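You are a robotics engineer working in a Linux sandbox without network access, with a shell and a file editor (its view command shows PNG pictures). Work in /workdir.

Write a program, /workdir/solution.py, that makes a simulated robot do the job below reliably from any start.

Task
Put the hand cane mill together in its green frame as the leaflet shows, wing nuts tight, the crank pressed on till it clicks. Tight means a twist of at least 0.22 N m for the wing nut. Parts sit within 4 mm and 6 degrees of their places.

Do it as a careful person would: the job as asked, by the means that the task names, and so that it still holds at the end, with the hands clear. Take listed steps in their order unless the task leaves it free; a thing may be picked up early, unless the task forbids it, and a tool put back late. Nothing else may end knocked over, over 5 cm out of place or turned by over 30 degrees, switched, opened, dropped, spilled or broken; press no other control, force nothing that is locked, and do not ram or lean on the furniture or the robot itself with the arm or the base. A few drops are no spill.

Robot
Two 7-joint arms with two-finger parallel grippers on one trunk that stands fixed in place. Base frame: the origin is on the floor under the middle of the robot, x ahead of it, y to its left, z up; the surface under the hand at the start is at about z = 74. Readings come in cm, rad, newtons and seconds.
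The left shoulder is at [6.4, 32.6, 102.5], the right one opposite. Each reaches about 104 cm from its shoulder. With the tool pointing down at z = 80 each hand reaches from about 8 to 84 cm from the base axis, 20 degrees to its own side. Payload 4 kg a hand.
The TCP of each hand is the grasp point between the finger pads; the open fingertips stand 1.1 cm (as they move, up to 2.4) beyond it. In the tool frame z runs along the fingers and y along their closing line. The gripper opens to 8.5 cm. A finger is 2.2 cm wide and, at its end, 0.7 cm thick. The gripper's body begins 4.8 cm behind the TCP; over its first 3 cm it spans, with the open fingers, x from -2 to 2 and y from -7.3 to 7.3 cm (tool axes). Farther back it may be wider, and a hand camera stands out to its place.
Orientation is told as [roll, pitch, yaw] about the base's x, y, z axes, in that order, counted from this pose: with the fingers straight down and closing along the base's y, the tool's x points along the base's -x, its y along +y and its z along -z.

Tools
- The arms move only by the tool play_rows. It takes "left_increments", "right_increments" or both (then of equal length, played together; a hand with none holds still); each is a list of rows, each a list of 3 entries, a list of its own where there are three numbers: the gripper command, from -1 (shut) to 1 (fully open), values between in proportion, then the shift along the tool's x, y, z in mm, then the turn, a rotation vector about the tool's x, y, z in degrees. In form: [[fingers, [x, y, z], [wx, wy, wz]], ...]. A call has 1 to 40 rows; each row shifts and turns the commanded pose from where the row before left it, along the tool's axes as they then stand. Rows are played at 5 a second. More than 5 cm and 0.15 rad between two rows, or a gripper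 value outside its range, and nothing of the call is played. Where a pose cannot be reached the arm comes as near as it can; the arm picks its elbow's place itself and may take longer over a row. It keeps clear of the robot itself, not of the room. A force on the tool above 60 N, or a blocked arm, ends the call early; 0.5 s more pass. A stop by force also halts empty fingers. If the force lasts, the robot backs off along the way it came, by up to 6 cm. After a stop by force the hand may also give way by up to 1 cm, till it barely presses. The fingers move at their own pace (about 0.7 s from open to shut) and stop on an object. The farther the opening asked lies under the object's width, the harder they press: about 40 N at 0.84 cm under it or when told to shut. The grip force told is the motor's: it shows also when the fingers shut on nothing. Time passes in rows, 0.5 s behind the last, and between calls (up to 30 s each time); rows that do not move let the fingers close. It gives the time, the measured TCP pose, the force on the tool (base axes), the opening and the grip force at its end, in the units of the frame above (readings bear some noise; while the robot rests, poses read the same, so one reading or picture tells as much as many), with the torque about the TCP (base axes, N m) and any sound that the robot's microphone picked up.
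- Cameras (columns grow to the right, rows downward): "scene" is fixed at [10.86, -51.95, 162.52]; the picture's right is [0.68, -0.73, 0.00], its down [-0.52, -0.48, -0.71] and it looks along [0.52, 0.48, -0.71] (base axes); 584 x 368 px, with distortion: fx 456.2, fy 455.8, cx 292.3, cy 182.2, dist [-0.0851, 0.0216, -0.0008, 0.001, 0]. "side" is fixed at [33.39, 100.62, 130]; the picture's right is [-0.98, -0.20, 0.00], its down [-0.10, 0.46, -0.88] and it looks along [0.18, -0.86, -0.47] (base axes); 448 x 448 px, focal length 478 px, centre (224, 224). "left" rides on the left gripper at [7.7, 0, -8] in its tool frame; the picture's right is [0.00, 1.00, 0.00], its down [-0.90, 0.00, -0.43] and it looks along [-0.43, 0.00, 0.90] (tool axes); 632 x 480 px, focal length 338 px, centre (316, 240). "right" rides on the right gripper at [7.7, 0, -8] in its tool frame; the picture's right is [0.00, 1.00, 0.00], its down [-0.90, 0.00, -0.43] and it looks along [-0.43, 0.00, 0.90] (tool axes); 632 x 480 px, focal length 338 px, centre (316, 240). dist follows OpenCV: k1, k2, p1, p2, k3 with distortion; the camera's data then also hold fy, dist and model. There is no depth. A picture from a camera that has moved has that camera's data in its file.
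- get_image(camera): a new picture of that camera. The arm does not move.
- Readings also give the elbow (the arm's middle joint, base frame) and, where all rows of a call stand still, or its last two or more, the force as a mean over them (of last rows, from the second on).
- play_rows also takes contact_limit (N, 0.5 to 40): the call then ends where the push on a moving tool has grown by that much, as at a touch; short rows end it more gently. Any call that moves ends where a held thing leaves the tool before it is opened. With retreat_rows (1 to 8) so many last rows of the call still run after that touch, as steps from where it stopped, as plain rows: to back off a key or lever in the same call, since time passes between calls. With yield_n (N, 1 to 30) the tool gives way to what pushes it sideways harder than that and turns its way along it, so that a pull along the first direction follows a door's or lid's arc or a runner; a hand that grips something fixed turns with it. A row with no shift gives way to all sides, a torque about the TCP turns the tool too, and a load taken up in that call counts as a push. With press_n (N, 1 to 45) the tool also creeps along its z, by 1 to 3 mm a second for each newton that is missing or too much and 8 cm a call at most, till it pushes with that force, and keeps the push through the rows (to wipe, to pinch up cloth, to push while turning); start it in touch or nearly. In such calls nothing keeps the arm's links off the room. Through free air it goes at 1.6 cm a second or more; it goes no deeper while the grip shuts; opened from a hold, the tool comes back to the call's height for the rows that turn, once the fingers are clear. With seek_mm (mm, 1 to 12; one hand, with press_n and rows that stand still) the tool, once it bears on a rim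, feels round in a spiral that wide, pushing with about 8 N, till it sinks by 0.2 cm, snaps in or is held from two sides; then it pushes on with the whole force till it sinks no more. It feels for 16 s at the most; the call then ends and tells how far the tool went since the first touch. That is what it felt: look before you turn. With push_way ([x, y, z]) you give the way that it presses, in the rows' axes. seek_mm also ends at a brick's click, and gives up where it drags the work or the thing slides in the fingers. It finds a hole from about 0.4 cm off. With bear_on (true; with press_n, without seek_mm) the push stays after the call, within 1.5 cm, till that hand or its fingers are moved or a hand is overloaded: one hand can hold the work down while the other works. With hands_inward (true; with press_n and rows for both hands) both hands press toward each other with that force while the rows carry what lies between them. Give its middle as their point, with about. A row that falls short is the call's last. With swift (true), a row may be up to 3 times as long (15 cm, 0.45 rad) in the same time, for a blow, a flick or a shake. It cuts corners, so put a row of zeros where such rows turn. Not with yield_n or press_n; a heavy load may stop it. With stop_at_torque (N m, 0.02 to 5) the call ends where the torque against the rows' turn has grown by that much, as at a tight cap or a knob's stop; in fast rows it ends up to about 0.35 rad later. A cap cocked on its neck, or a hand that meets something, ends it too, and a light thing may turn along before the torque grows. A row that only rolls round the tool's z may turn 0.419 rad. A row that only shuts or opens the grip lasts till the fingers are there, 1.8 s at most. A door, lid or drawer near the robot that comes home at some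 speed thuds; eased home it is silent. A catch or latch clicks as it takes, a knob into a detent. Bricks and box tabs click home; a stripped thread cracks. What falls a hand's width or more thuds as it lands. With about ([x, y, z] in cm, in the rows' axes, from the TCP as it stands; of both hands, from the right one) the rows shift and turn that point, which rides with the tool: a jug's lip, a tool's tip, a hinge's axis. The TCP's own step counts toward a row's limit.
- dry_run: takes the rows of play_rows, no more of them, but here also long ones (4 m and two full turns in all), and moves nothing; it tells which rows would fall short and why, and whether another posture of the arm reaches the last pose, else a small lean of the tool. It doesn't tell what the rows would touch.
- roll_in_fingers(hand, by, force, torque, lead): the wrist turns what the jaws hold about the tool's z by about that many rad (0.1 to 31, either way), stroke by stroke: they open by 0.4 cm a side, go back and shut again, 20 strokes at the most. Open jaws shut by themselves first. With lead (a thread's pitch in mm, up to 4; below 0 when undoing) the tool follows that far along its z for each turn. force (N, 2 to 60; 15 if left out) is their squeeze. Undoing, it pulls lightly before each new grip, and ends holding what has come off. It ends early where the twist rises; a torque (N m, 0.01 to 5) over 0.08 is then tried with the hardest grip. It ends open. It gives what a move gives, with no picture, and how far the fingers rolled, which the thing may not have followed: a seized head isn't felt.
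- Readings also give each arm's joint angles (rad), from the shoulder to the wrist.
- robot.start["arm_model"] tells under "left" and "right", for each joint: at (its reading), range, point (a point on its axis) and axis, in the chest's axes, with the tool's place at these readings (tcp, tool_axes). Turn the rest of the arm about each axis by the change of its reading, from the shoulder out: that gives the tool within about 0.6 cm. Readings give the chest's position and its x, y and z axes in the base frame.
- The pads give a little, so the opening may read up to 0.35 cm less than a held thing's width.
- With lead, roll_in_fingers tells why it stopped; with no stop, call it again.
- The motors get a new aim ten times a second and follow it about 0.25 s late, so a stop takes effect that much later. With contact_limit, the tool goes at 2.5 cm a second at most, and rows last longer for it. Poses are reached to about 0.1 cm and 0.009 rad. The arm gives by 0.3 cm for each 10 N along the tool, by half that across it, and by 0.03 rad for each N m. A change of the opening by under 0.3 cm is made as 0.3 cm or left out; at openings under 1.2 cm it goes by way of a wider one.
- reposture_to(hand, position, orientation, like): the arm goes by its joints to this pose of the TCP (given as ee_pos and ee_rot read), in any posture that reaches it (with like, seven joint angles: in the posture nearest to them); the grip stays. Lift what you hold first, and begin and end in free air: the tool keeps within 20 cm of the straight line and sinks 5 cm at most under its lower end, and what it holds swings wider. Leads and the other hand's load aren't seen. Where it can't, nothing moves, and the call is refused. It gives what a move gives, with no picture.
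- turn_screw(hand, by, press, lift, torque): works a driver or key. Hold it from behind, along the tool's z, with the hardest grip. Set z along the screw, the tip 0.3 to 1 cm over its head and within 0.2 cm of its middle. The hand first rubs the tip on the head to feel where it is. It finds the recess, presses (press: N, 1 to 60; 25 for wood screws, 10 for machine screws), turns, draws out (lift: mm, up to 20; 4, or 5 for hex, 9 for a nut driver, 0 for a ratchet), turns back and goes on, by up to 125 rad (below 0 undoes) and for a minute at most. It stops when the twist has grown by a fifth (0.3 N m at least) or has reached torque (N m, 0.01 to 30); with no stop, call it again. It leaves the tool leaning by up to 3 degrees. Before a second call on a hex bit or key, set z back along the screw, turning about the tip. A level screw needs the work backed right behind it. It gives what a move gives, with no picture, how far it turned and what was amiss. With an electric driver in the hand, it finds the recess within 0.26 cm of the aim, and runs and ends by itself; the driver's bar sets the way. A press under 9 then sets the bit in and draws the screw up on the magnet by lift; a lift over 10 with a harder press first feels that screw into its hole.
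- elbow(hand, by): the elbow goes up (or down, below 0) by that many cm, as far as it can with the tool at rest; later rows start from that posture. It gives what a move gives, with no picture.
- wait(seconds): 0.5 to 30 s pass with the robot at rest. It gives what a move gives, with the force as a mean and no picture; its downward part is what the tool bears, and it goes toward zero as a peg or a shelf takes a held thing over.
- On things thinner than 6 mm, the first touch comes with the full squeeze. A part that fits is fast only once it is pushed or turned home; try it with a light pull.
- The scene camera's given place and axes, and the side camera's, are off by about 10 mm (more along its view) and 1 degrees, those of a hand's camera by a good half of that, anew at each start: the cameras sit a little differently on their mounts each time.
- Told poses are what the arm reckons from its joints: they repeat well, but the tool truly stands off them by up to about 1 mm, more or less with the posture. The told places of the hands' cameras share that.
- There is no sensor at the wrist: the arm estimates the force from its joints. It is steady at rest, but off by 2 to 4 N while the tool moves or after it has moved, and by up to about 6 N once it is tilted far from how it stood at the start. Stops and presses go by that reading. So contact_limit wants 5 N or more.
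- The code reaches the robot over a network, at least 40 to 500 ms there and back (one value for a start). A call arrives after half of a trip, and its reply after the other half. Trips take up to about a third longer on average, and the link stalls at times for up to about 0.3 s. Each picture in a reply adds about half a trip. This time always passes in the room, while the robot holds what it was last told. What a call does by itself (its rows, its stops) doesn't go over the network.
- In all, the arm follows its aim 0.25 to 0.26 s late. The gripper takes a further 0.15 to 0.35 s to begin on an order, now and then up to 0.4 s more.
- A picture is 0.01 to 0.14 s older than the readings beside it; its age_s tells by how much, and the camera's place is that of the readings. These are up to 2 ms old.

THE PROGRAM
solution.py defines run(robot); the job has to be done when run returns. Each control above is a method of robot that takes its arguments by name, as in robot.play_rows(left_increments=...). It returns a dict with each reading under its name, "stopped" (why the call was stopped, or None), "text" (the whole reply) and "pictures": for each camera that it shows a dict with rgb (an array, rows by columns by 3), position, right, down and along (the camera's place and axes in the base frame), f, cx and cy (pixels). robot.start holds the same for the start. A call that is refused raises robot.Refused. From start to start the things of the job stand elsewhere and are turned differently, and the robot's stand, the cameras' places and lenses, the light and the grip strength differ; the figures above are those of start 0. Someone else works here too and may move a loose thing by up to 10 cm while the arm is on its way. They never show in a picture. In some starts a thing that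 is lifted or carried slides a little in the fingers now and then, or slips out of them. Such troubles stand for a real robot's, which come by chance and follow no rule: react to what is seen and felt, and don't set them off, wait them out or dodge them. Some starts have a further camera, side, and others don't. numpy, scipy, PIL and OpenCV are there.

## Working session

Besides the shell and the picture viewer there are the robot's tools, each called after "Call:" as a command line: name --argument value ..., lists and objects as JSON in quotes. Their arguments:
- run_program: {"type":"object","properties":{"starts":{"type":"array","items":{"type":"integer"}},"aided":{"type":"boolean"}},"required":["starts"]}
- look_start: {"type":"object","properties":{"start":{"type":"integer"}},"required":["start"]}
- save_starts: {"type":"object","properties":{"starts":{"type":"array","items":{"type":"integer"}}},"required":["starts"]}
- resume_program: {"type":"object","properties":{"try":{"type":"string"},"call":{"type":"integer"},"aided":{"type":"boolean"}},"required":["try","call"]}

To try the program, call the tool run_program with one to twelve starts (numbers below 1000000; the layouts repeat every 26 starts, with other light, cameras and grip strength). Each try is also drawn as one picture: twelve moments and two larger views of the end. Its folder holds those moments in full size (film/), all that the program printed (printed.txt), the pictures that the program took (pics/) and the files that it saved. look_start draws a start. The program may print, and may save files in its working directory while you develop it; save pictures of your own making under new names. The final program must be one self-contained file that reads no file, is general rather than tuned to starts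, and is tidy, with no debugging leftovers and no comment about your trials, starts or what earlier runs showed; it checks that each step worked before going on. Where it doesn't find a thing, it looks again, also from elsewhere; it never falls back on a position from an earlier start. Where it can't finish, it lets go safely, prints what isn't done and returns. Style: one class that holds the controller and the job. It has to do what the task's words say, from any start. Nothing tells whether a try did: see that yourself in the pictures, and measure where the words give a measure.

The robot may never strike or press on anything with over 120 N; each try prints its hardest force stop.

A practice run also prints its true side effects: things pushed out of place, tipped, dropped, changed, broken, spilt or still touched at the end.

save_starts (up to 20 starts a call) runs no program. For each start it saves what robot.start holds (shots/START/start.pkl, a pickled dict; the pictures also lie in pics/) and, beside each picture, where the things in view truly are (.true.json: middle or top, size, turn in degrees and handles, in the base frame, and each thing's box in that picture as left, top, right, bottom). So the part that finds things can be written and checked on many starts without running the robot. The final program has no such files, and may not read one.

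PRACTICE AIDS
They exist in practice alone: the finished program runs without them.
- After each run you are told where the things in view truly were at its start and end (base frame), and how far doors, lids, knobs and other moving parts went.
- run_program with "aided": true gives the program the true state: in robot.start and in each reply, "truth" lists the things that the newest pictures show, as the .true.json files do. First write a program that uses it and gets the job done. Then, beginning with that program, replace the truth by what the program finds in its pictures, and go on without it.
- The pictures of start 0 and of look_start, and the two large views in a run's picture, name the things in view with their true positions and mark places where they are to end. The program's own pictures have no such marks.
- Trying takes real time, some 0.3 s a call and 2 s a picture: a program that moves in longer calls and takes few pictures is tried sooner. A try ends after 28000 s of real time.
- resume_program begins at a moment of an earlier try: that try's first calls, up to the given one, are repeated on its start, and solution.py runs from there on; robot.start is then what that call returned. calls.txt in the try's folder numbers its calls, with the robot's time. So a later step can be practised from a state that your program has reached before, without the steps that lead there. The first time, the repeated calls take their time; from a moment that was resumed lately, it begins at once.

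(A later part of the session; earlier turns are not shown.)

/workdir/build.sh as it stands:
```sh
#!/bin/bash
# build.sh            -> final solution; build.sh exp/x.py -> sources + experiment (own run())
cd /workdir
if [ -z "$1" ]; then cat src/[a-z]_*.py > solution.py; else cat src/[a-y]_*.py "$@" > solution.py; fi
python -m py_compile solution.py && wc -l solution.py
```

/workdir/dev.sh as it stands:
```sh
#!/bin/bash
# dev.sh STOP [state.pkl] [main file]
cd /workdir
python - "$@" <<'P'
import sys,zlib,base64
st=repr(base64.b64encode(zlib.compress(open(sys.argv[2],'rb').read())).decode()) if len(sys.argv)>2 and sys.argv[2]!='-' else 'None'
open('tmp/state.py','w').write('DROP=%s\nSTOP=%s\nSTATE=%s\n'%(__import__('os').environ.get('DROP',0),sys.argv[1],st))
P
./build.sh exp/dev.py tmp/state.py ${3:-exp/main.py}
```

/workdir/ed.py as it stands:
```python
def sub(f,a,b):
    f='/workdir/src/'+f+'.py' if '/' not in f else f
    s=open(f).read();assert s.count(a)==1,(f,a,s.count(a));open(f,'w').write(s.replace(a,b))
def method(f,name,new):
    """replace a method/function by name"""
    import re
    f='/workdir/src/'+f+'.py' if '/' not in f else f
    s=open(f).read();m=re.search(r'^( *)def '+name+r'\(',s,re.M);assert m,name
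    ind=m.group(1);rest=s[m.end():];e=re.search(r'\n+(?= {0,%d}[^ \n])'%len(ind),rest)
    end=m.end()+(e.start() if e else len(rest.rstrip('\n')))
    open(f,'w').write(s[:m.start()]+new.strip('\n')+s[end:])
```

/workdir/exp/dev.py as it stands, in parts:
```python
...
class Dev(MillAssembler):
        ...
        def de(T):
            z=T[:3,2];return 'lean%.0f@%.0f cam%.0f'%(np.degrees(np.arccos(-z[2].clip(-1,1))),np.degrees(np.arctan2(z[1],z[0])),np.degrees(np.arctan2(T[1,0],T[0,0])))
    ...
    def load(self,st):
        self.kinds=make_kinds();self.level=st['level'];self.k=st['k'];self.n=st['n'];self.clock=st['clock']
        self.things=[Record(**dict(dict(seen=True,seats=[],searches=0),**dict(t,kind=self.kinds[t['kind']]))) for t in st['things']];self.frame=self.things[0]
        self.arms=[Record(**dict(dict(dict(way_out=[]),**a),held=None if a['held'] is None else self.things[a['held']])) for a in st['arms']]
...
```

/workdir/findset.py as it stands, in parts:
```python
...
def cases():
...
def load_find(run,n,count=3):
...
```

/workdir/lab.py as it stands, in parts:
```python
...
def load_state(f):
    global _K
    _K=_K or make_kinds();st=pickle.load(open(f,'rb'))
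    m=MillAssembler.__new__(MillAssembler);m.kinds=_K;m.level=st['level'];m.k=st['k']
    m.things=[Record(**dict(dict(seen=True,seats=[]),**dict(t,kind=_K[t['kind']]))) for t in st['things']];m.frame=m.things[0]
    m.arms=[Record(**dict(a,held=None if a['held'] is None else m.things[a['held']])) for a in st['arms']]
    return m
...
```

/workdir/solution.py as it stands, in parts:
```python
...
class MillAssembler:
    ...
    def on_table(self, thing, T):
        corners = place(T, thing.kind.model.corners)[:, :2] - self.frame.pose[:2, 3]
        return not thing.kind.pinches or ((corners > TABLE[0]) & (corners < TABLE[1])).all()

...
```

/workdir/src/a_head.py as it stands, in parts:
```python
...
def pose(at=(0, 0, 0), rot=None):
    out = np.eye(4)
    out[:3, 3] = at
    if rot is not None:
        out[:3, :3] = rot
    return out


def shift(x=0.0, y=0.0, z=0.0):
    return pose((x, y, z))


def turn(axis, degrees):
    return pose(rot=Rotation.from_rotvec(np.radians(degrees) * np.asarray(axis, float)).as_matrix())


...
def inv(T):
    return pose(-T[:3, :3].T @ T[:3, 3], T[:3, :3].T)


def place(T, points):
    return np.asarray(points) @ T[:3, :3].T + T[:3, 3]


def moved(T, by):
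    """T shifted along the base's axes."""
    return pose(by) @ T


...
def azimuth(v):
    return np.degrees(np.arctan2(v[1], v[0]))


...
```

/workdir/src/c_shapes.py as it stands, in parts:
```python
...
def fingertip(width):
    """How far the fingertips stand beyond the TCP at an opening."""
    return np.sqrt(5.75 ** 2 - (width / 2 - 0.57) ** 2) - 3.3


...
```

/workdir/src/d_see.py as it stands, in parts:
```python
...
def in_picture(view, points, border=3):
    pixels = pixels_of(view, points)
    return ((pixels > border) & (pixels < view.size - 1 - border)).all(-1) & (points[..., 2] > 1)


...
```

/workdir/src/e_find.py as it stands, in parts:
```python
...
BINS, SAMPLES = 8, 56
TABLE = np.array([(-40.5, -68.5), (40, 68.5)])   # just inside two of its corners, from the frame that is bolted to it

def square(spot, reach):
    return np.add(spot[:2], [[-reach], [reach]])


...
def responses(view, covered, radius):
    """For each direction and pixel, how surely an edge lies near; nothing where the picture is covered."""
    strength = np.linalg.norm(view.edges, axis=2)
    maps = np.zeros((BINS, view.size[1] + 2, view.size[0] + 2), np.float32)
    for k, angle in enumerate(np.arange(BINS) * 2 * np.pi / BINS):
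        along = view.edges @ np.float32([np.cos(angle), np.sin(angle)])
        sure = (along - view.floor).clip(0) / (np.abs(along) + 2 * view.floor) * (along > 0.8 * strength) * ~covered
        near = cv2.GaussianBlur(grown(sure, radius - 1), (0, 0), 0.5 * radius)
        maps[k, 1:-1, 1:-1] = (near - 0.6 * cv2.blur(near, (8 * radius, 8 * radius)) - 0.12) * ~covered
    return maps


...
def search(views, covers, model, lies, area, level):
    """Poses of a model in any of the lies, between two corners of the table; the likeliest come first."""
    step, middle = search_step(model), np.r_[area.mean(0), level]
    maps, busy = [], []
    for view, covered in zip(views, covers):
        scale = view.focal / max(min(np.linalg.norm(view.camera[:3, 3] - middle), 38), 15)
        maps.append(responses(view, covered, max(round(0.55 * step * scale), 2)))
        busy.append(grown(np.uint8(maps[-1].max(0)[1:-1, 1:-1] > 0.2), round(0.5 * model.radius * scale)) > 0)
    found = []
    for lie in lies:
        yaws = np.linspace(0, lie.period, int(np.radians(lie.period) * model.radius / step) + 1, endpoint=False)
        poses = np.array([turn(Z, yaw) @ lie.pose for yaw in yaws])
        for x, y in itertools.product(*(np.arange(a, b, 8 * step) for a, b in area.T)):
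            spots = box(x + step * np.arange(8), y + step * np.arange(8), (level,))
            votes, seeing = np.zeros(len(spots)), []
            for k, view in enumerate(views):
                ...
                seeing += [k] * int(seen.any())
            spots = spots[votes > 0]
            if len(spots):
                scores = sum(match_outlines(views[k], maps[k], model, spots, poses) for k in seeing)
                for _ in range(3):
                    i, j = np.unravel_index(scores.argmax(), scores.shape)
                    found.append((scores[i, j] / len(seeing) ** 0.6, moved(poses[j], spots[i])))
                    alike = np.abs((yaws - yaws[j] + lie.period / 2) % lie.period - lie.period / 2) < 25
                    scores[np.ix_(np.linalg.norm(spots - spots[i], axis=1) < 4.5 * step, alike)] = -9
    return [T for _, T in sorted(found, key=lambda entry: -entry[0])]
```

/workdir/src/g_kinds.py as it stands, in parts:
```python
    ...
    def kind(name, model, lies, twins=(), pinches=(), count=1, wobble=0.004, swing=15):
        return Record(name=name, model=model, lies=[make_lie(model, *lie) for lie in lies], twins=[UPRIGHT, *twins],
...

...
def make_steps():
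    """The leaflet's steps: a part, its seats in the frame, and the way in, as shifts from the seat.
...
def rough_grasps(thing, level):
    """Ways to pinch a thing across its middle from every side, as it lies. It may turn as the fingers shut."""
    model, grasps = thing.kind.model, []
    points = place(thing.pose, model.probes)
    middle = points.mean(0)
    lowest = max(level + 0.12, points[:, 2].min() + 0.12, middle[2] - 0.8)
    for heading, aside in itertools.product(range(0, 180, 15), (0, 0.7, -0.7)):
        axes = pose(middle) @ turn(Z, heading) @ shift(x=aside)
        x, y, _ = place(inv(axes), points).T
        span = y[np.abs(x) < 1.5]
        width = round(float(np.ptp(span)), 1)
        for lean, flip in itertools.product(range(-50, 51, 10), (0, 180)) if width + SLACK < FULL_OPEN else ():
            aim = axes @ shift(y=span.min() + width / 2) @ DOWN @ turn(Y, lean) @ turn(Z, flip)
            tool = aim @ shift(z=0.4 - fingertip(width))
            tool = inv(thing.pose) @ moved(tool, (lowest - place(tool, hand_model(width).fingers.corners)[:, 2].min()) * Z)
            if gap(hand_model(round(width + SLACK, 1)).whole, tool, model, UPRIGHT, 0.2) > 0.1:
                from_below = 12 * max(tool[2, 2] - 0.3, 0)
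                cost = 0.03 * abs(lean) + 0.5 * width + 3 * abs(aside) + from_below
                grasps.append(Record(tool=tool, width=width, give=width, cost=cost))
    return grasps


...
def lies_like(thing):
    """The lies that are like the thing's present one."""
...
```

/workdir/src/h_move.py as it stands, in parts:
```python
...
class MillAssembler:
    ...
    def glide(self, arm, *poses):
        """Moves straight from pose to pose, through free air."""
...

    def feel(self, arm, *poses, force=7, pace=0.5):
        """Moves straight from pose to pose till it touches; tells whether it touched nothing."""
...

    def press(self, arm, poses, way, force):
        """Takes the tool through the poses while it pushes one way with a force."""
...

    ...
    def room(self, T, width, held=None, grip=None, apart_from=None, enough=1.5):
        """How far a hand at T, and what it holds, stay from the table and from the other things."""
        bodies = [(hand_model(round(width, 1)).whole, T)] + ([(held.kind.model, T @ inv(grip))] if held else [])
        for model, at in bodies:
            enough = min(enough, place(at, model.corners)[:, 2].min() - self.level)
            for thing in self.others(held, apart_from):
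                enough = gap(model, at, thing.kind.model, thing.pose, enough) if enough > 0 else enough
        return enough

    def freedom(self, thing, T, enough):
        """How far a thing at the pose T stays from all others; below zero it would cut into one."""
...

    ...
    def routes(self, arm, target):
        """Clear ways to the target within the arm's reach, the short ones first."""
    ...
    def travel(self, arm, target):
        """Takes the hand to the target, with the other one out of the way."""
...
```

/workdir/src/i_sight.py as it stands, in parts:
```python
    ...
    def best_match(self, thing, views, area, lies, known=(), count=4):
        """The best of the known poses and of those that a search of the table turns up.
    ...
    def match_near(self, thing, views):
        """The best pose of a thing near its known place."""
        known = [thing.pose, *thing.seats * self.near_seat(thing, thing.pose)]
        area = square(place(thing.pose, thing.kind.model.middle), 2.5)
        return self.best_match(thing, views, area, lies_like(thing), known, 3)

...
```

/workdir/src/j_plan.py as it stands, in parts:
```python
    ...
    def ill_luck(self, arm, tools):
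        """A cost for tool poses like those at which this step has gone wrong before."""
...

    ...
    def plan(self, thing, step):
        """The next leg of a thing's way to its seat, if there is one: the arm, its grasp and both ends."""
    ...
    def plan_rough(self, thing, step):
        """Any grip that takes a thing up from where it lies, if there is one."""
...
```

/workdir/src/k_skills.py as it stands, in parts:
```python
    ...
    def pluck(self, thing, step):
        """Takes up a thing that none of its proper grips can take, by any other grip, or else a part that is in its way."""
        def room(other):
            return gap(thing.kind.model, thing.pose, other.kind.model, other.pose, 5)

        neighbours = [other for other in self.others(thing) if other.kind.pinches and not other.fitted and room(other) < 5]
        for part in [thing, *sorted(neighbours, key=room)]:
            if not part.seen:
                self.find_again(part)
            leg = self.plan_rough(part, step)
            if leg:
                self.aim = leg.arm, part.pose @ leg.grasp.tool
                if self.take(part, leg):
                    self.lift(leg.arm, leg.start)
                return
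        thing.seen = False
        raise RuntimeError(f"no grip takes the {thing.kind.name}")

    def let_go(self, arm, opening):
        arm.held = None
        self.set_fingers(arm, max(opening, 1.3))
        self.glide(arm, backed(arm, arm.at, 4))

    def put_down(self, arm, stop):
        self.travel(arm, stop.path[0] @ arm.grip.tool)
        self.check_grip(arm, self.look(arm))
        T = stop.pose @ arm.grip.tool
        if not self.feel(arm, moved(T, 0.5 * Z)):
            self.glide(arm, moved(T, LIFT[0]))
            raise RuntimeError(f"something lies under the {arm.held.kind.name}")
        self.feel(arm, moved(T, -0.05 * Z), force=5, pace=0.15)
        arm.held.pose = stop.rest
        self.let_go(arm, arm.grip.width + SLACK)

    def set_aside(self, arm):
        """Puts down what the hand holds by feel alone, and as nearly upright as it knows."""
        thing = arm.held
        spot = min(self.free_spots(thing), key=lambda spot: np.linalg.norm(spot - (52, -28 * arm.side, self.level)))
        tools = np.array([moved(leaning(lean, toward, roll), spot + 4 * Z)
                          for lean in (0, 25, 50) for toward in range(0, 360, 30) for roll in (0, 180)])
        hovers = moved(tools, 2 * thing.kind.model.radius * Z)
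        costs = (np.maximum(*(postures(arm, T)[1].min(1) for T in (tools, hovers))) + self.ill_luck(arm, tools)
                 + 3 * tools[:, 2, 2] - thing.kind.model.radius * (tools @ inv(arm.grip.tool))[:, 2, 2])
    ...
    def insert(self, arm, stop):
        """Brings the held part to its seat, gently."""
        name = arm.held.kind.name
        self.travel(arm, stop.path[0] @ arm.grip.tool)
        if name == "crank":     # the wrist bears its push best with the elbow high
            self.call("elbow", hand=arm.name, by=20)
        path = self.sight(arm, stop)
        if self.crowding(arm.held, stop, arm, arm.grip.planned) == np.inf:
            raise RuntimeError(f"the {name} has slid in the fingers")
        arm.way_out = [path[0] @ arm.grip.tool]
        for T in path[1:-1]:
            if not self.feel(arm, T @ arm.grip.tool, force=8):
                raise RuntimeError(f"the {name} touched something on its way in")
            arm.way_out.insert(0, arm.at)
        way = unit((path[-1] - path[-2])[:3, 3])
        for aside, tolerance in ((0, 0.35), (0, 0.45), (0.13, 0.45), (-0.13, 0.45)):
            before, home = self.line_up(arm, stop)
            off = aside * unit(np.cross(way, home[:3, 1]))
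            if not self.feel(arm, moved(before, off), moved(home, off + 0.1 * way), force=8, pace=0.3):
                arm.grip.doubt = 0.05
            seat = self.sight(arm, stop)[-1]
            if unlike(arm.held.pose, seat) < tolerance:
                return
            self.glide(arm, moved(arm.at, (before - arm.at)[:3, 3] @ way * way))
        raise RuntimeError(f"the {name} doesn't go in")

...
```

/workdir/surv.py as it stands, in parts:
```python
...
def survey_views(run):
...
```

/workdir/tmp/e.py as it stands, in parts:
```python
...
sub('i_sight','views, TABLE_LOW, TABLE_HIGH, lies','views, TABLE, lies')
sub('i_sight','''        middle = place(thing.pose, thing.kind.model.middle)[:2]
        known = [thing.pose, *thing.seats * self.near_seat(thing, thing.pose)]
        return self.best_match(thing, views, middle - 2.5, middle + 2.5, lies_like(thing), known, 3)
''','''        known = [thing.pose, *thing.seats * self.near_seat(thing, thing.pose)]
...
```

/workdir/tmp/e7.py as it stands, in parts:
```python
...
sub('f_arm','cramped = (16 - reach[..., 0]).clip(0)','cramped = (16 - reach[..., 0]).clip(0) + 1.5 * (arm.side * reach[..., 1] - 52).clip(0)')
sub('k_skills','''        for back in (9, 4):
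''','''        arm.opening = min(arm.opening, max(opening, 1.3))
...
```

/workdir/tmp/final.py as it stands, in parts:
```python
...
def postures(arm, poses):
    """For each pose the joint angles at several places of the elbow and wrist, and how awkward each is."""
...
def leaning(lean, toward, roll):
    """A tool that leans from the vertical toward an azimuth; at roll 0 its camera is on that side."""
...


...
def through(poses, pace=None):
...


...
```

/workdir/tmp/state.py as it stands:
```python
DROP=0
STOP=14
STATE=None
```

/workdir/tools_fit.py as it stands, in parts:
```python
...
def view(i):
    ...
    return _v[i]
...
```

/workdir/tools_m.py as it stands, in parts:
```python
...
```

```bash
cd /workdir; export OMP_NUM_THREADS=1; python - <<'E'
from ed import *
sub('e_find','''TABLE = np.array([(-40.5, -68.5), (40, 68.5)])   # just inside two of its corners, from the frame that is bolted to it''',
'''TABLE = np.array([(-40.5, -68.5), (43.5, 68.5)])   # two of its corners, from the frame; a wall stands behind it''')
sub('h_move','''        """How far a hand at T, and what it holds, stay from the table and from the other things."""''','''        """How far a hand at T, and what it holds, stay from the table, the wall and the other things."""''')
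sub('h_move','''            enough = min(enough, place(at, model.corners)[:, 2].min() - self.level)
''','''            x, _, z = (place(at, model.corners) - self.frame.pose[:3, 3]).T
            enough = min(enough, z.min(), TABLE[1, 0] - x.max())
''')
sub('g_kinds','range(-50, 51, 10), (0, 180))','range(-60, 61, 10), (0, 180))')
sub('k_skills','''        thing.seen = False
        raise RuntimeError(f"no grip takes the {thing.kind.name}")
''','''        thing.seen = False
        self.drag(thing)

    def drag(self, thing):
        """Draws a thing that no grip takes out into the open, with the shut fingertips on its top."""
        def room(by):
            return min(self.freedom(thing, moved(thing.pose, share * by), 2) for share in (0.3, 0.6, 1))

        model = thing.kind.model
        by = max((place(turn(Z, heading), -10 * X) for heading in (0, 30, -30, 60, -60, 90, -90)), key=room)
        core = place(thing.pose, min(model.solids, key=lambda solid: np.linalg.norm(solid.mean(0) - model.middle)))
        spot, top = np.r_[core.mean(0)[:2], core[:, 2].max()], place(thing.pose, model.corners)[:, 2].max()
        for lean, arm, aside in itertools.product(range(0, 70, 5), self.arms, (0, 25, -25)):
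            T = moved(leaning(lean, azimuth(spot - arm.shoulder) + aside, 0), spot) @ shift(z=-fingertip(0))
            way = [moved(T, (top + 3 - spot[2]) * Z), moved(T, 0.8 * Z), moved(T, 0.8 * Z + by)]
            if postures(arm, way)[1].min(1).max() + self.ill_luck(arm, T) < 3 and all(
                    self.room(T, 0, apart_from=thing) > 0.3 for T in through(way, 2)):
                self.aim, arm.opening = (arm, T), 0
                self.travel(arm, way[0])
                self.feel(arm, moved(T, -0.5 * Z), force=6)
                arm.way_out = [moved(way[0], by / 2)]
                self.press(arm, through([arm.at, moved(arm.at, by)], 0.5), -Z, 10)
                self.glide(arm, moved(arm.at, (top + 3 - spot[2]) * Z))
                thing.pose, arm.way_out = moved(thing.pose, by), []
                return
        raise RuntimeError(f"no grip takes the {thing.kind.name}")
''')
sub('k_skills','''        for aside, tolerance in ((0, 0.35), (0, 0.45), (0.13, 0.45), (-0.13, 0.45)):''','''        for aside, force, tolerance in ((0, 8, 0.35), (0, 12, 0.45), (0.13, 12, 0.45), (-0.13, 12, 0.45)):''')
sub('k_skills','moved(home, off + 0.1 * way), force=8, pace=0.3)','moved(home, off + 0.1 * way), force=force, pace=0.3)')
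E
cat > tmp/w3.py <<'E'
from findset import *
m=load_state('runs/038_start65/s0298.pkl');m.setbacks=[]
th=[t for t in m.things if t.kind.name=='gear guard'][0];th.pose=pickle.load(open('tmp/g65.pkl','rb'));th.source=None
def tr(arm,T): print('travel',arm.name,T[:3,3],de(T),postures(arm,[T])[1].min(), len(list(itertools.islice(m.routes(arm,T),1))));arm.at=T
def fe(arm,*P,**k): print('feel',P[-1][:3,3]);arm.at=P[-1]
def pr(arm,P,w,f): print('press',len(P),P[-1][:3,3]);arm.at=P[-1]
m.travel=tr;m.feel=fe;m.press=pr;m.glide=fe
m.pluck(th,make_steps()[8])
leg=m.plan(th,make_steps()[8]);print(leg and (leg.arm.name,leg.grasp.width,de(th.pose@leg.grasp.tool)))
leg=m.plan_rough(th,make_steps()[8]);print(leg and (leg.arm.name,leg.grasp.width,de(th.pose@leg.grasp.tool)))
E
python -c "exec(open('tmp/w3.py').read())"
```

```text
travel right [ 95.357 -30.3    93.166] lean40@2 cam2 0.7860409508592847 1Traceback (most recent call last):
  File "<string>", line 1, in <module>
    exec(open('tmp/w3.py').read())
    ~~~~^^^^^^^^^^^^^^^^^^^^^^^^^^
  File "<string>", line 8, in <module>
  File "src", line 1480, in pluck
  File "src", line 1243, in find_again
  File "src", line 904, in set_fingers
  File "src", line 880, in play
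  File "src", line 856, in call
AttributeError: 'MillAssembler' object has no attribute 'robot'. Did you mean: 'room'?
```

```bash
cd /workdir; export OMP_NUM_THREADS=1; python - <<'E'
from ed import *
sub('h_move','''            x, _, z = (place(at, model.corners) - self.frame.pose[:3, 3]).T
            enough = min(enough, z.min(), TABLE[1, 0] - x.max())
''','''            x, _, z = place(at, model.corners).T
            enough = min(enough, z.min() - self.level, self.frame.pose[0, 3] + TABLE[1, 0] - x.max())
''')
E
sed -i 's/th.source=None$/th.source=None;th.seen=True/' tmp/w3.py; python -c "exec(open('tmp/w3.py').read())"; cat tmp/s3.py; cat surv.py | head -30
```

```text
travel right [101.551 -30.113  82.848] lean50@2 cam2 1.1540091727543063 1
feel [101.551 -30.113  77.208]
press 20 [ 91.551 -30.113  77.208]
feel [ 91.551 -30.113  82.348]
None
None
from surv import *
import sys
runs=[r for r in sorted(glob.glob('runs/0[23]*_start*')) if len(glob.glob(r+'/pics/0[0-5]*.png'))>=18 and int(r[5:8])>=20 and 'CAL' in open(r+'/log.txt').read()]
seen=set();sel=[]
for r in runs[::-1]:
    s=r.split('start')[1]
    if s not in seen: seen.add(s);sel.append(r)
for r in sel[int(sys.argv[1])::2]:
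    m,views,tr=survey_views(r);m.find_frame=lambda a:views;m.find_again=lambda t:None
    t=time.process_time();m.survey();bad=[];sup=[]
    for th in m.things[2:]:
        w=th.kind.name.split();c=place(th.pose,th.kind.model.middle);d=[np.linalg.norm((c-x['centre'])[:2]) for x in tr if all(k in x['name'] for k in w)]
        if not th.seen or d and min(d)>1.5: bad.append((th.kind.name,th.seen,c.round(0),round(min(d),1)))
    print(r,'cpu%.0f'%(time.process_time()-t),bad,flush=True)
from lab import *
import json,re
from tools_m import start,truth
def survey_views(run):
    s=int(re.search(r'start(\d+)',run).group(1));st=start(s%26)
    m=MillAssembler(Record(start=st,Refused=ValueError))
    fs=sorted(glob.glob(run+'/pics/*.json'),key=lambda f:int(f.split('/')[-1].split('_')[0]));fs=[f for f in fs if '/000_' not in f and 'true' not in f][:14]
    m.frame=Record(kind=m.kinds['frame'],pose=shift(x=100),fitted=True,seats=[]);views=[];places=[]
    for arm,own in zip(m.arms,(fs[:7],fs[7:])):
        vs=[]
        for f in own:
            p=json.load(open(f));assert arm.name in f
            T=campose(p)@inv(MOUNT)
            vs.append(make_view(cv2.imread(f[:-4]+'png')[...,::-1].copy(),p['f'],(p['cx'],p['cy']),tool=T,camera=T@MOUNT,fingers=hand_model(8.5).fingers))
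        if not places:
            m.frame.pose=m.best_match(m.frame,vs[2:4],square((65,0),22),m.frame.kind.lies).pose;m.things=[m.frame]
        m.calibrate(arm,vs);views+=vs;places.append(m.frame.pose)
    m.frame.pose=between(*places,.5);m.level=m.frame.pose[2,3]
    return m,views,truth(s%26)
```

```bash
cd /workdir; export OMP_NUM_THREADS=1; python - <<'E'
from ed import *
method('k_skills','drag','''
    def drag(self, thing):
        """Draws a thing that no grip takes out into the open, with the shut fingertips on its top."""
        def room(by):
            free = min(self.freedom(thing, moved(thing.pose, share * by), 2) for share in np.arange(0.2, 1.1, 0.2))
            return free * self.on_table(thing, moved(thing.pose, 2 * by))

        model = thing.kind.model
        by = max((place(turn(Z, heading), -12 * X) for heading in (0, 30, -30, 60, -60, 90, -90)), key=room)
        core = place(thing.pose, min(model.solids, key=lambda solid: np.linalg.norm(solid.mean(0) - model.middle)))
        spot = np.r_[core.mean(0)[:2], core[:, 2].max()]
        up = (place(thing.pose, model.corners)[:, 2].max() - spot[2] + 3) * Z
        for lean, arm, aside in itertools.product(range(0, 70, 5), self.arms * int(room(by) > 0), (0, 25, -25)):
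            T = moved(leaning(lean, azimuth(spot - arm.shoulder) + aside, 0), spot) @ shift(z=-fingertip(0))
            way = [moved(T, up), moved(T, 0.8 * Z), moved(T, 0.8 * Z + by)]
            easy = postures(arm, way)[1].min(1).max() + self.ill_luck(arm, T) < 3
            if easy and all(self.room(tool, 0, apart_from=thing) > 0.3 for tool in through(way, 2)):
                self.aim, arm.opening = (arm, T), 0
                self.travel(arm, way[0])
                self.feel(arm, moved(T, -0.5 * Z), force=6)
                self.press(arm, through([arm.at, moved(arm.at, by)], 0.6), -Z, 10)
                self.glide(arm, moved(arm.at, up))
                thing.pose = moved(thing.pose, by)
                return
        raise RuntimeError(f"no grip takes the {thing.kind.name}")
''')
E
python -c "exec(open('tmp/w3.py').read())"; sed -i "s/runs\/0\[23\]\*_start\*/runs\/0[234]*_start*/" tmp/s3.py findset.py; (python -c "import sys;sys.argv=['x','0'];exec(open('tmp/s3.py').read())" > tmp/s0.txt 2>&1 &) ; (python -c "import sys;sys.argv=['x','1'];exec(open('tmp/s3.py').read())" > tmp/s1.txt 2>&1 &); ./dev.sh 9 runs/038_start65/s0298.pkl; wc -l solution.py
```

```text
travel right [101.551 -30.113  82.848] lean50@2 cam2 1.1540091727543063 1
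feel [101.551 -30.113  77.208]
press 20 [ 89.551 -30.113  77.208]
feel [ 89.551 -30.113  82.348]
None
None
1919 solution.py
1919 solution.py
```

Call:
resume_program --try "038_start65" --call 298

```text
start 65: the program ran to its end; ended at 841 s after 93 calls; force stops 0; side effects: none; picture: runs/039_start65/film.png
truly, at the start (base frame, cm): juice pan middle [42.6, 17.5, 75.6], turned -169.0 degrees; pulp strainer middle [84.9, 36.4, 75.4], turned 5.0 degrees; short roller middle [65.6, 27.5, 77.6], turned 173.0 degrees; long roller middle [57.3, 27.1, 77.6], turned 173.0 degrees; tall bearing block middle [79.5, -1.9, 76.3], turned 1.0 degrees; short bearing block middle [76.5, -8.4, 75.6], turned 136.0 degrees; tall bearing block middle [59.4, -22.7, 76.3], turned -86.0 degrees; short bearing block middle [44.4, -7.4, 75.6], turned -23.0 degrees; gear guard middle [82.7, -40.7, 79.5], turned 108.0 degrees; top bridge middle [42.6, -25.4, 75.3], turned -150.0 degrees; feed chute middle [67.3, -54.8, 75.0], turned 17.0 degrees; wing nut middle [50.6, -9.7, 74.6], turned -151.0 degrees; wing nut middle [66.9, -20.5, 74.6], turned -59.0 degrees; mill crank middle [64.2, -38.2, 75.2], turned 37.0 degrees
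truly, at the end (base frame, cm): juice pan middle [62.9, 0.0, 76.6], turned 90.0 degrees; pulp strainer middle [62.8, 0.0, 78.6], turned -90.0 degrees; short roller middle [64.0, 0.8, 82.5], turned -180.0 degrees; long roller middle [64.0, -0.7, 87.1], turned -180.0 degrees; tall bearing block middle [64.0, 5.7, 84.8], turned 90.0 degrees; short bearing block middle [64.0, 5.6, 88.8], turned 90.0 degrees; tall bearing block middle [64.0, -5.6, 84.8], turned -90.0 degrees; short bearing block middle [64.0, -5.6, 88.8], turned -90.0 degrees; gear guard middle [64.0, 9.1, 84.7], turned -90.0 degrees; top bridge middle [42.6, -25.4, 75.3], turned -150.0 degrees; feed chute middle [67.3, -54.8, 75.0], turned 17.0 degrees; wing nut middle [50.6, -9.7, 74.6], turned -151.0 degrees; wing nut middle [66.9, -20.5, 74.6], turned -59.0 degrees; mill crank middle [64.2, -38.2, 75.2], turned 37.0 degrees; roller rest middle [61.4, 27.2, 75.9], turned -97.0 degrees
DONE
k 9 n 391
```

```bash
cd /workdir; grep -v -E "drift|route|STATE" runs/039_start65/log.txt | cut -c1-200 | head -50; cat tmp/s0.txt tmp/s1.txt
```

```text
299 t620   wait None
299 t620 FIND gear guard
309 t639  find gear guard 3 q0.90 [103.41 -30.05  76.1 ] [ 0.01  1.   -0.  ] []
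309 t639 PLAN none gear guard
309 t639 ROUGH None cpu0.4
312 t653   rows 12 {'contact_limit': 6} [101.72, -30.1, 78.57] F [-1.7, -1.1, 1.2] T 0.22 w 0.0 stopped in row 12 (right hand): the force on the tool changed by as much as was asked; the commanded pos
313 t658   rows 20 {'press_n': 10, 'push_way': [-0.7726468611420321, -0.001269671281256499, 0.6348347941805038]} [90.09, -29.93, 78.53] F [0.0, -1.3, 10.9] T 0.19 w 0.0 
314 t660 FIND gear guard
324 t676  find gear guard 3 q0.88 [ 92.47 -29.88  76.11] [ 0.  1. -0.] []
324 t676 PLAN none gear guard
324 t676 ROUGH None cpu0.1
327 t690   rows 12 {'contact_limit': 6} [91.59, -30.05, 78.83] F [-1.6, -1.0, 1.2] T 0.14 w 0.0 stopped in row 12 (right hand): the force on the tool changed by as much as was asked; the commanded pos
328 t695   rows 20 {'press_n': 10, 'push_way': [-0.42774811530745793, -0.0018077947455129948, 0.9038961675596792]} [80.01, -30.04, 78.8] F [3.1, -0.9, 9.7] T -0.03 w 0.0 
329 t697 FIND gear guard
339 t713  find gear guard 3 q0.89 [ 81.67 -29.91  76.09] [ 0.  1. -0.] []
339 t713 PLAN none gear guard
339 t713 ROUGH ('right', 6.9, array([ 0.13,  0.48, -0.87]), array([-0.97,  0.26,  0.  ])) cpu0.2
342 t728  place gear guard True q0.89 L1407 [ 81.65 -29.88  76.1 ] d [-0.02  0.02 -0.03] [ 0.19 -0.    0.07]
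343 t732   rows 11 {'contact_limit': 7} [81.02, -32.52, 80.19] F [-1.9, 0.1, -0.4] T -0.09 w 8.12 
344 t732  place gear guard True q0.86 L1582 [ 81.66 -29.87  76.09] d [-0.   -0.01 -0.01] [-0.03  0.08 -0.1 ]
345 t735   rows 7 {'contact_limit': 7} [81.42, -30.79, 77.46] F [-1.3, 1.5, -0.5] T -0.18 w 8.12 
346 t737   rows 4 {'contact_limit': 7} [81.48, -30.62, 76.75] F [-1.3, 0.1, -0.9] T -0.17 w 8.12 
349 t742   rows 5 {'contact_limit': 25} [81.52, -30.68, 78.76] F [-0.8, -0.8, -3.7] T -0.04 w 6.24 
349 t742 ASIDE
352 t757   rows 31 {'contact_limit': 6} [44.05, -45.01, 80.66] F [-1.4, -0.8, 0.1] T -0.01 w 6.2 stopped in row 24 (right hand): the force on the tool changed by as much as was asked; the commanded po
354 t760 FIND gear guard
365 t778  find gear guard 3 q0.87 [ 43.68 -45.52  79.51] [-0.  0.  1.] []
365 t778 PLAN gear guard right  w6.2 lean30@-120 cam-120 -> lean30@90 cam90 [64.    9.07 79.08] cpu0.8
368 t792  place gear guard True q0.81 L654 [ 43.69 -45.52  79.53] d [-0.02 -0.01  0.01] [-0.07  0.05  0.21]
369 t796   rows 11 {'contact_limit': 7} [45.52, -42.64, 88.18] F [-1.9, 0.5, 1.2] T 0.12 w 7.44 
370 t796  place gear guard True q0.87 L681 [ 43.73 -45.49  79.58] d [-0.03 -0.05  0.05] [-0.02  0.16 -0.45]
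371 t800   rows 7 {'contact_limit': 7} [44.65, -43.91, 85.39] F [0.2, -1.2, 0.1] T -0.11 w 7.44 
372 t801   rows 4 {'contact_limit': 7} [44.5, -44.19, 84.82] F [0.0, -1.4, 0.6] T -0.15 w 7.44 
375 t806   rows 5 {'contact_limit': 25} [44.47, -44.22, 86.84] F [-0.7, -0.8, -1.5] T 0.06 w 6.2 
376 t806  grip gear guard q0.87 L930 d [0.05 0.02 0.02] [-0.2   0.19 -0.09] w 6.2
376 t806 PLAN gear guard right held w6.2 lean30@-120 cam-120 -> lean30@90 cam90 [64.    9.07 79.08] cpu0.7
380 t822  grip gear guard q0.86 L930 d [ 0. -0.  0.] [ 0.04 -0.01 -0.01] w 6.2
380 t822  off seat [0.15 4.02 3.83] [ 0.13 -0.12  0.06]
381 t825   rows 9 {'contact_limit': 8} [63.98, 7.55, 92.19] F [-1.8, 1.1, -2.5] T -0.35 w 6.2 
382 t825  grip gear guard q0.86 L930 d [0. 0. 0.] [ 0.02 -0.02 -0.02] w 6.2
382 t825  off seat [-0.02 -0.03  2.33] [-0.16  0.31 -0.01]
383 t828   rows 9 {'contact_limit': 8} [63.98, 7.59, 90.06] F [-1.6, 1.3, 3.9] T -0.13 w 6.2 
384 t828  grip gear guard q0.86 L901 d [-0.  0.  0.] [ 0.01 -0.02 -0.02] w 6.2
384 t828  off seat [0.04 0.03 0.2 ] [-0.01 -0.    0.07]
387 t833 SITS gear guard True q0.84 L648 [0.01 0.01 0.02] [ 0.04 -0.08  0.05]
runs/038_start76 cpu126 []
runs/038_start72 cpu126 []
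runs/038_start67 cpu124 []
runs/038_start65 cpu127 []
runs/038_start61 cpu122 []
runs/038_start56 cpu123 []
runs/035_start51 cpu123 []
runs/035_start45 cpu123 []
runs/035_start36 cpu126 []
runs/038_start74 cpu117 []
runs/038_start70 cpu118 []
runs/038_start66 cpu127 []
runs/038_start64 cpu122 []
runs/038_start58 cpu127 []
runs/038_start53 cpu127 []
runs/035_start47 cpu115 []
runs/035_start39 cpu127 []
runs/035_start28 cpu118 []
```

```bash
cd /workdir; cp -r src old/src_039; DROP=0.12 ./dev.sh 14 -; tail -15 solution.py | cut -c1-100
```

```text
1919 solution.py
DROP=0.12
STOP=14
STATE=None
def run(robot):
    m=start_dev(robot)
    try:
        if not STATE: m.survey()
        else: m.call('wait',seconds=0.5)
        for step in make_steps()[m.k:STOP]: m.fit(step)
        m.k=STOP;m.save();print('DONE')
    except Exception as e:
        m.log(traceback.format_exc());print(repr(e)[:200])
    m.stand_clear()
    if robot.start.get('truth'): m.log(m.call('get_image',camera='scene').get('truth'))
    print('k',m.k,'n',m.n)
```

Call:
run_program --starts '[78,80,81,83,85,86,88,89,94,95,97,99]'

```text
start 78: the simulator could not run this start; take another

start 80: the simulator could not run this start; take another

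start 81: the simulator could not run this start; take another

start 83: the simulator could not run this start; take another

start 85: the simulator could not run this start; take another

start 86: the simulator could not run this start; take another

start 88: the simulator could not run this start; take another

start 89: the simulator could not run this start; take another

start 94: the simulator could not run this start; take another

start 95: the simulator could not run this start; take another

start 97: the simulator could not run this start; take another

start 99: the simulator could not run this start; take another
```

```bash
cd /workdir; df -h . /tmp | cat; du -sh runs old tmp 2>/dev/null; ls -d runs/04* 2>/dev/null; ls runs/040_start78 2>/dev/null | head; free -m; ps aux --sort=-%cpu | head -5 | cut -c1-150; python -c "import ast;ast.parse(open('solution.py').read());print('parses')"
```

```text
Filesystem      Size  Used Avail Use% Mounted on
/dev/vda        252G   12G   70G  15% /
/dev/vda        252G   12G   70G  15% /
11G	runs
852K	old
117M	tmp
runs/040_start78
runs/040_start80
runs/040_start81
runs/040_start83
runs/040_start85
runs/040_start86
runs/040_start88
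runs/040_start89
runs/040_start94
runs/040_start95
runs/040_start97
runs/040_start99
log.txt
pics
printed.txt
solution.py
               total        used        free      shared  buff/cache   available
Mem:            3984         884        2332          13        1012        3099
Swap:              0           0           0
USER       PID %CPU %MEM    VSZ   RSS TTY      STAT START   TIME COMMAND
root         1  0.4  0.3  67936 15004 ?        S<Ll Dec26   3:25 /process_api --firecracker-init --addr 0.0.0.0:2024 --max-ws-buffer-size 32768 --bloc
parses
```

```bash
cd /workdir; for s in 78 80 81 83 99; do echo "== $s"; tail -3 runs/040_start$s/log.txt | cut -c1-160; cat runs/040_start$s/printed.txt | tail -3 | cut -c1-200; ls -l --time-style=full-iso runs/040_start$s/log.txt | awk '{print $7}'; ls runs/040_start$s/pics | wc -l; done; cat tmp/s0.txt tmp/s1.txt | wc -l; grep -v '\[\]' tmp/s0.txt tmp/s1.txt; dmesg 2>/dev/null | tail -5
```

```text
== 78
42 t80  survey juice pan q0.81 [69.02 30.22 75.58]
42 t80  survey pulp strainer q0.80 [63.64 50.73 75.26]
42 t80  survey gear guard q0.82 [ 83.65 -30.33  79.53]
00:49:25.885498078
36
== 80
43 t78  survey roller rest q0.77 [54.98 25.23 75.79]
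43 t78  survey juice pan q0.77 [72.07 13.25 75.44]
43 t78  survey pulp strainer q0.80 [73.71 28.75 75.21]
00:40:38.117478788
36
== 81
43 t76  survey roller rest q0.76 [46.48 21.2  75.88]
43 t76  survey juice pan q0.78 [75.42 14.88 75.48]
43 t76  survey pulp strainer q0.79 [66.38 36.72 75.33]
00:40:43.665478991
36
== 83
43 t85  survey short block q0.69 [ 46.67 -26.56  75.64]
43 t85  survey wing nut q0.71 [52.09 -0.39 74.69]
43 t85  survey wing nut q0.58 [ 34.24 -29.47  74.7 ]
00:50:18.665500007
36
== 99
43 t94  survey short block q0.56 [ 42.77 -49.5   75.63]
43 t94  survey wing nut q0.72 [52.77  9.03 74.6 ]
43 t94  survey wing nut q0.68 [ 55.22 -29.87  74.58]
00:50:31.853500489
36
22
```

```bash
cd /workdir; export OMP_NUM_THREADS=1; kill 11531 11533; cat src/d_see.py; cat > tmp/pr.py <<'E'
from surv import *
import cProfile,pstats,resource
m,views,tr=survey_views('runs/038_start53');m.find_frame=lambda a:views;m.find_again=lambda t:None
print('rss',resource.getrusage(0).ru_maxrss//1024)
p=cProfile.Profile();t=time.process_time();p.runcall(m.survey);print('cpu',time.process_time()-t,'rss',resource.getrusage(0).ru_maxrss//1024)
pstats.Stats(p).sort_stats('cumtime').print_stats(22)
print([(th.kind.name,th.seen,place(th.pose,th.kind.model.middle)[:2].round(1).tolist()) for th in m.things[1:]])
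E
python -c "exec(open('tmp/pr.py').read())" | cut -c1-150 | grep -v '^$'
```

```text
# ---------------------------------------------------------------- pictures

MODEL_ERROR, EDGE_RUN = 0.03, 2.5   # how far a model's edge may be off, and how much of it counts as one measurement


def make_view(rgb, focal, centre, **more):
    """A hand camera's picture with the strength and the direction of its edges."""
    level = cv2.GaussianBlur(np.log(rgb.astype(np.float32) + 40), (0, 0), 0.7)
    dx, dy = (cv2.Scharr(level, -1, *order, scale=1 / 32) for order in ((1, 0), (0, 1)))
    field = np.dstack([(dx * dx - dy * dy).mean(2), (2 * dx * dy).mean(2)])
    strength = np.linalg.norm(field, axis=2) ** 0.5
    return Record(rgb=rgb, focal=focal, centre=np.array(centre) - 0.5, size=np.array(rgb.shape[1::-1]),
                  edges=field / (strength[..., None] + 1e-6),
                  floor=max(2.0 * float(np.percentile(strength, 35)), 0.005), **more)


def pixels_of(view, points):
    """Where points in the camera's axes show."""
    return points[..., :2] / np.maximum(points[..., 2:], 0.5) * view.focal + view.centre


def in_picture(view, points, border=3):
    pixels = pixels_of(view, points)
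    return ((pixels > border) & (pixels < view.size - 1 - border)).all(-1) & (points[..., 2] > 1)


def edge_peaks(view, pixels, normals, reach, count=4):
    """Offsets and weights of the strongest edges that cross each normal within reach."""
    if not len(pixels):
        return np.zeros((2, 0, count))
    offsets = np.arange(-reach - 1, reach + 1.01, 0.5)
    grid = (pixels[:, None] + offsets[:, None] * normals[:, None]).astype(np.float32)
    along = np.c_[-normals[:, 1], normals[:, 0]].astype(np.float32)[:, None]
    field = sum(cv2.remap(view.edges, grid + k * along, None, cv2.INTER_CUBIC) for k in (-1, 0, 1)) / 3
    double = np.c_[normals[:, 0] ** 2 - normals[:, 1] ** 2, 2 * normals[:, 0] * normals[:, 1]]
    profile = np.einsum("nsk,nk->ns", field, double)
    before, here, after = profile[:, :-2], profile[:, 1:-1], profile[:, 2:]
    aligned = here > 0.75 * np.linalg.norm(field, axis=2)[:, 1:-1]
    height = np.where((here > before) & (here >= after) & (here > view.floor) & aligned, here, 0)
    exact = offsets[1:-1] + 0.25 * (after - before) / np.maximum(2 * here - before - after, 1e-6)
    nearby = cv2.dilate(height, np.ones((1, 11)))
    weight = height / (height + 2.5 * view.floor) * (height / (nearby + 1e-6))
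    best = np.argsort(-weight, axis=1)[:, :count]
    return np.take_along_axis(exact, best, 1).clip(-99, 99), np.take_along_axis(weight, best, 1)


def sight_of(view, model, T, blockers, reach):
    """The edges of a model at the pose T in the camera, paired with edges of the picture near them."""
    seen = visible(model, inv(T)[:3, 3])
    points = place(T, model.points[seen])
    keep = in_picture(view, points)
    for other, S, grow in blockers:
        back = inv(S)
        keep[keep] = ~hides(other, place(back, points[keep]), back[:3, 3], grow)
    seen, points = seen[keep], points[keep]
    start = pixels_of(view, points)
    steps = pixels_of(view, points + model.steps[seen] @ T[:3, :3].T) - start
    normals = unit(np.c_[-steps[:, 1], steps[:, 0]])
    offsets, weights = edge_peaks(view, start, normals, reach)
    return Record(view=view, seen=seen, points=model.points[seen], start=start, normals=normals, offsets=offsets,
                  weights=weights, length=np.linalg.norm(steps, axis=1))


def misses(sight, points, spread):
    """Each point's distance from its edge, and how much it counts."""
    gaps = ((pixels_of(sight.view, points) - sight.start) * sight.normals).sum(1)[:, None] - sight.offsets
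    likely = sight.weights * np.exp(-0.5 * (gaps / spread) ** 2)
    total = likely.sum(1)
    return (likely * gaps).sum(1) / (total + 1e-9), total / (total + 0.25)


def gain(match, other):
    """How much better one fit is borne out than another, judged by the edges that both have in sight."""
    common = np.minimum(match.lengths[1], other.lengths[1])
    shares = [fit.lengths[0] / np.maximum(fit.lengths[1], 1e-6) for fit in (match, other)]
    return common @ (shares[0] - shares[1]) / (common.sum() + 60)


def fit_edges(scene, sigmas, radii=(10, 5, 3), start=None):
    """Finds the unknowns that lay the models' edges onto those of the pictures.

    scene(x) lists (view, model, its pose in the camera, blockers); sigmas tell how far from zero each
    unknown may be, and radii within how many pixels each round looks for edges. Returns the unknowns, and for
    each entry and edge point its matched and its visible length.
    """
    sigmas = np.asarray(sigmas, float)
    x = np.zeros(len(sigmas)) if start is None else np.array(start, float)
    for reach in radii:
        entries = scene(x)
        sights = [sight_of(*entry, reach) for entry in entries]
        poses = np.array([entry[2] for entry in entries])
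        rates = np.array([[entry[2] for entry in scene(x + 1e-5 * e)] for e in np.eye(len(x))])
        rates, origin = (rates - poses)[:, :, :3] / 1e-5, x
        for spread in np.geomspace(0.6 * reach, 0.22 * reach, 6):
            normal, pull = np.diag(sigmas ** -2), x / sigmas ** 2
            for k, sight in enumerate(sights):
                extended = np.c_[sight.points, np.ones(len(sight.points))]
                points = extended @ (poses[k, :3] + np.tensordot(x - origin, rates[:, k], 1)).T
                miss, trust = misses(sight, points, spread)
                scale = sight.view.focal / points[:, 2]
                flat = sight.normals * scale[:, None]
                slopes = np.c_[flat, -(flat * points[:, :2]).sum(1) / points[:, 2]]
                jacobian = (slopes[:, :, None] * extended[:, None]).reshape(-1, 12) @ rates[:, k].reshape(-1, 12).T
                variance = 0.25 * max(spread, 0.7) ** 2 + (MODEL_ERROR * scale) ** 2
                weighted = jacobian.T * (trust * sight.length / (EDGE_RUN * scale * variance))
                normal, pull = normal + weighted @ jacobian, pull + weighted @ miss
            x = x - 1.3 * np.linalg.solve(normal, pull)
    lengths = []
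    for sight, (_, model, T, _) in zip(sights, scene(x)):
        trust = np.minimum(1.3 * misses(sight, place(T, sight.points), 0.9)[1], 1)
        lengths.append(np.zeros((2, len(model.points))))
        lengths[-1][:, sight.seen] = trust * sight.length, sight.length
    return x, np.hstack(lengths)
rss 157
cpu 110.333323659 rss 334
         30364102 function calls in 110.540 seconds
   Ordered by: cumulative time
   List reduced from 237 to 22 due to restriction <22>
   ncalls  tottime  percall  cumtime  percall filename:lineno(function)
        1    0.015    0.015  110.541  110.541 src:1158(survey)
       36    0.176    0.005  110.506    3.070 src:1060(best_match)
       42    2.698    0.064   51.945    1.237 src:510(search)
        5    0.000    0.000   44.909    8.982 src:1193(tell_apart)
       20    0.017    0.001   44.909    2.245 src:1187(match_near)
      708    0.036    0.000   35.400    0.050 src:1034(refit)
      708    2.244    0.003   35.102    0.050 src:397(fit_edges)
     7684    1.010    0.000   27.139    0.004 src:365(sight_of)
   116144    7.832    0.000   22.584    0.000 src:171(hides)
      504    3.932    0.008   21.445    0.043 src:1020(unexplained)
    10628    0.106    0.000   18.541    0.002 {built-in method builtins.sum}
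      588    5.721    0.010   17.117    0.029 src:458(responses)
      708    0.029    0.000   15.142    0.021 src:1079(<genexpr>)
    19378    0.051    0.000   14.869    0.001 src:533(<genexpr>)
    15901    2.223    0.000   14.818    0.001 src:488(match_outlines)
    12937   13.020    0.001   13.020    0.001 {dilate}
     5796    0.012    0.000   12.869    0.002 src:454(grown)
  1058302   12.823    0.000   12.823    0.000 {method 'reduce' of 'numpy.ufunc' objects}
    16687    0.580    0.000   12.441    0.001 src:185(visible)
     7684    1.717    0.000    7.861    0.001 src:345(edge_peaks)
    65944    6.349    0.000    6.349    0.000 {method 'reduceat' of 'numpy.ufunc' objects}
[('leaflet', np.True_, [96.0, 5.7]), ('long roller', np.True_, [51.1, 19.1]), ('short roller', np.True_, [58.5, 22.8]), ('roller rest', np.True_, [54.
```

```bash
cd /workdir; export OMP_NUM_THREADS=1; python - <<'E'
from ed import *
sub('e_find','''    """For each direction and pixel, how surely an edge lies near; nothing where the picture is covered."""''','''    """For each direction and pixel, how surely an edge lies near (in percent); nothing where the picture is covered."""''')
sub('e_find','view.size[0] + 2), np.float32)','view.size[0] + 2), np.int8)')
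sub('e_find','''maps[k, 1:-1, 1:-1] = (near - 0.6 * cv2.blur(near, (8 * radius, 8 * radius)) - 0.12) * ~covered''','''maps[k, 1:-1, 1:-1] = np.rint(100 * near - 60 * cv2.blur(near, (8 * radius, 8 * radius)) - 12) * ~covered''')
sub('e_find','[1:-1, 1:-1] > 0.2)','[1:-1, 1:-1] > 20)')
sub('e_find','alike)] = -9\n','alike)] = -900\n')
sub('i_sight','''        area = square(place(thing.pose, thing.kind.model.middle), 2.5)
        return self.best_match(thing, views, area, lies_like(thing), known, 3)''','''        middle = place(thing.pose, thing.kind.model.middle)
        views = [view for view in views if in_picture(view, place(inv(view.camera), middle), -60)]
        return self.best_match(thing, views, square(middle, 2.5), lies_like(thing), known, 3)''')
E
sed -i 's/print_stats(22)/print_stats(8)/' tmp/pr.py; python -c "exec(open('tmp/pr.py').read())" | cut -c1-900 | grep -v '^$'
```

```text
rss 159
cpu 103.371303911 rss 234
         29684394 function calls in 103.534 seconds
   Ordered by: cumulative time
   List reduced from 237 to 8 due to restriction <8>
   ncalls  tottime  percall  cumtime  percall filename:lineno(function)
        1    0.022    0.022  103.535  103.535 src:1158(survey)
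       36    0.079    0.002  103.480    2.874 src:1060(best_match)
       42    2.722    0.065   48.410    1.153 src:510(search)
        5    0.000    0.000   35.848    7.170 src:1194(tell_apart)
       20    0.023    0.001   35.848    1.792 src:1187(match_near)
      708    0.036    0.000   35.238    0.050 src:1034(refit)
      708    2.225    0.003   34.944    0.049 src:397(fit_edges)
     7689    0.996    0.000   27.027    0.004 src:365(sight_of)
[('leaflet', np.True_, [96.0, 5.7]), ('long roller', np.True_, [51.1, 19.1]), ('short roller', np.True_, [58.5, 22.8]), ('roller rest', np.True_, [54.8, 20.8]), ('juice pan', np.True_, [71.9, 27.0]), ('pulp strainer', np.True_, [68.1, 41.8]), ('gear guard', np.True_, [79.0, -46.2]), ('top bridge', np.True_, [87.9, -22.8]), ('feed chute', np.True_, [57.4, -25.9]), ('crank', np.True_, [61.0, -41.3]), ('tall block', np.True_, [49.9, -3.7]), ('tall block', np.True_, [50.7, -50.6]), ('short block', np.True_, [55.2, -16.9]), ('short block', np.True_, [49.4, -17.0]), ('wing nut', np.True_, [41.0, -8.6]), ('wing nut', np.True_, [67.6, -16.7])]
```

```bash
cd /workdir; export OMP_NUM_THREADS=1; rm -rf runs/040_start*; sed -i 's/for r in sel\[int(sys.argv\[1\])::2\]:/for r in sel[int(sys.argv[1])::2][:int(sys.argv[2])]:/' tmp/s3.py; (python -c "import sys;sys.argv=['x','0','3'];exec(open('tmp/s3.py').read())" > tmp/s0.txt 2>&1 &) ; cat > tmp/fr.py <<'E'
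from findset import *
cs=[c for c in cases() if c[5] and int(c[0][5:8])>=33]
print(len(cs))
for run,n,name,count,q,ok in cs[::2]:
    try: m,views,th,d=load_find(run,n,count)
    except Exception as e: print(run,n,'skip');continue
    spot=place(d['after'],th.kind.model.middle) if False else place(d['before'],th.kind.model.middle)
    r=m.best_match(th,views,square(spot,26),th.kind.lies,[],6)
    print(run[5:],n,name,q,'q%.2f'%r.support,'%.1f'%np.linalg.norm(place(r.pose,th.kind.model.middle)-spot),flush=True)
E
timeout 400 python -c "exec(open('tmp/fr.py').read())"; sleep 20; cat tmp/s0.txt
```

```text
72
033_start23 69 wing nut 0.64 q0.64 0.0
033_start5 100 wing nut 0.68 q0.69 0.0
033_start8 70 wing nut 0.74 q0.74 0.0
034_start28 71 juice pan 0.8 q0.80 0.0
034_start31 374 wing nut 0.64 q0.64 0.0
034_start31 675 feed chute 0.74 q0.74 0.0
034_start33 152 short roller 0.7 q0.70 0.0
034_start33 272 tall block 0.73 q0.73 0.0
034_start33 625 wing nut 0.57 q0.57 0.0
034_start36 54 long roller 0.54 q0.57 0.0
034_start36 282 short block 0.65 q0.66 0.0
034_start42 329 top bridge 0.92 q0.93 0.0
034_start42 407 wing nut 0.67 q0.68 0.0
034_start42 594 wing nut 0.58 q0.58 0.0
034_start49 110 pulp strainer 0.59 q0.80 0.8
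034_start49 306 short block 0.8 q0.80 0.0
034_start49 577 wing nut 0.72 q0.72 0.0
034_start49 827 crank 0.83 q0.84 0.0
035_start28 272 short block 0.67 q0.67 0.0
035_start36 68 juice pan 0.83 q0.82 0.0
035_start36 288 short block 0.65 q0.65 0.0
035_start36 481 wing nut 0.53 q0.53 0.0
035_start36 835 crank 0.81 q0.81 0.0
035_start39 234 tall block 0.82 q0.81 0.0
035_start39 396 short block 0.51 q0.51 0.0
035_start45 326 gear guard 0.81 q0.81 0.0
035_start45 716 crank 0.87 q0.87 0.0
035_start51 174 tall block 0.71 q0.71 0.0
035_start51 433 wing nut 0.67 q0.67 0.0
037_start28 326 gear guard 0.41 q0.42 0.0
038_start53 326 wing nut 0.71 q0.70 0.0
038_start61 581 feed chute 0.77 q0.77 0.0
038_start70 435 wing nut 0.68 q0.69 0.0
038_start74 258 short block 0.63 q0.61 0.0
038_start74 393 wing nut 0.66 q0.66 0.0
039_start65 339 gear guard 0.89 q0.89 0.0
```

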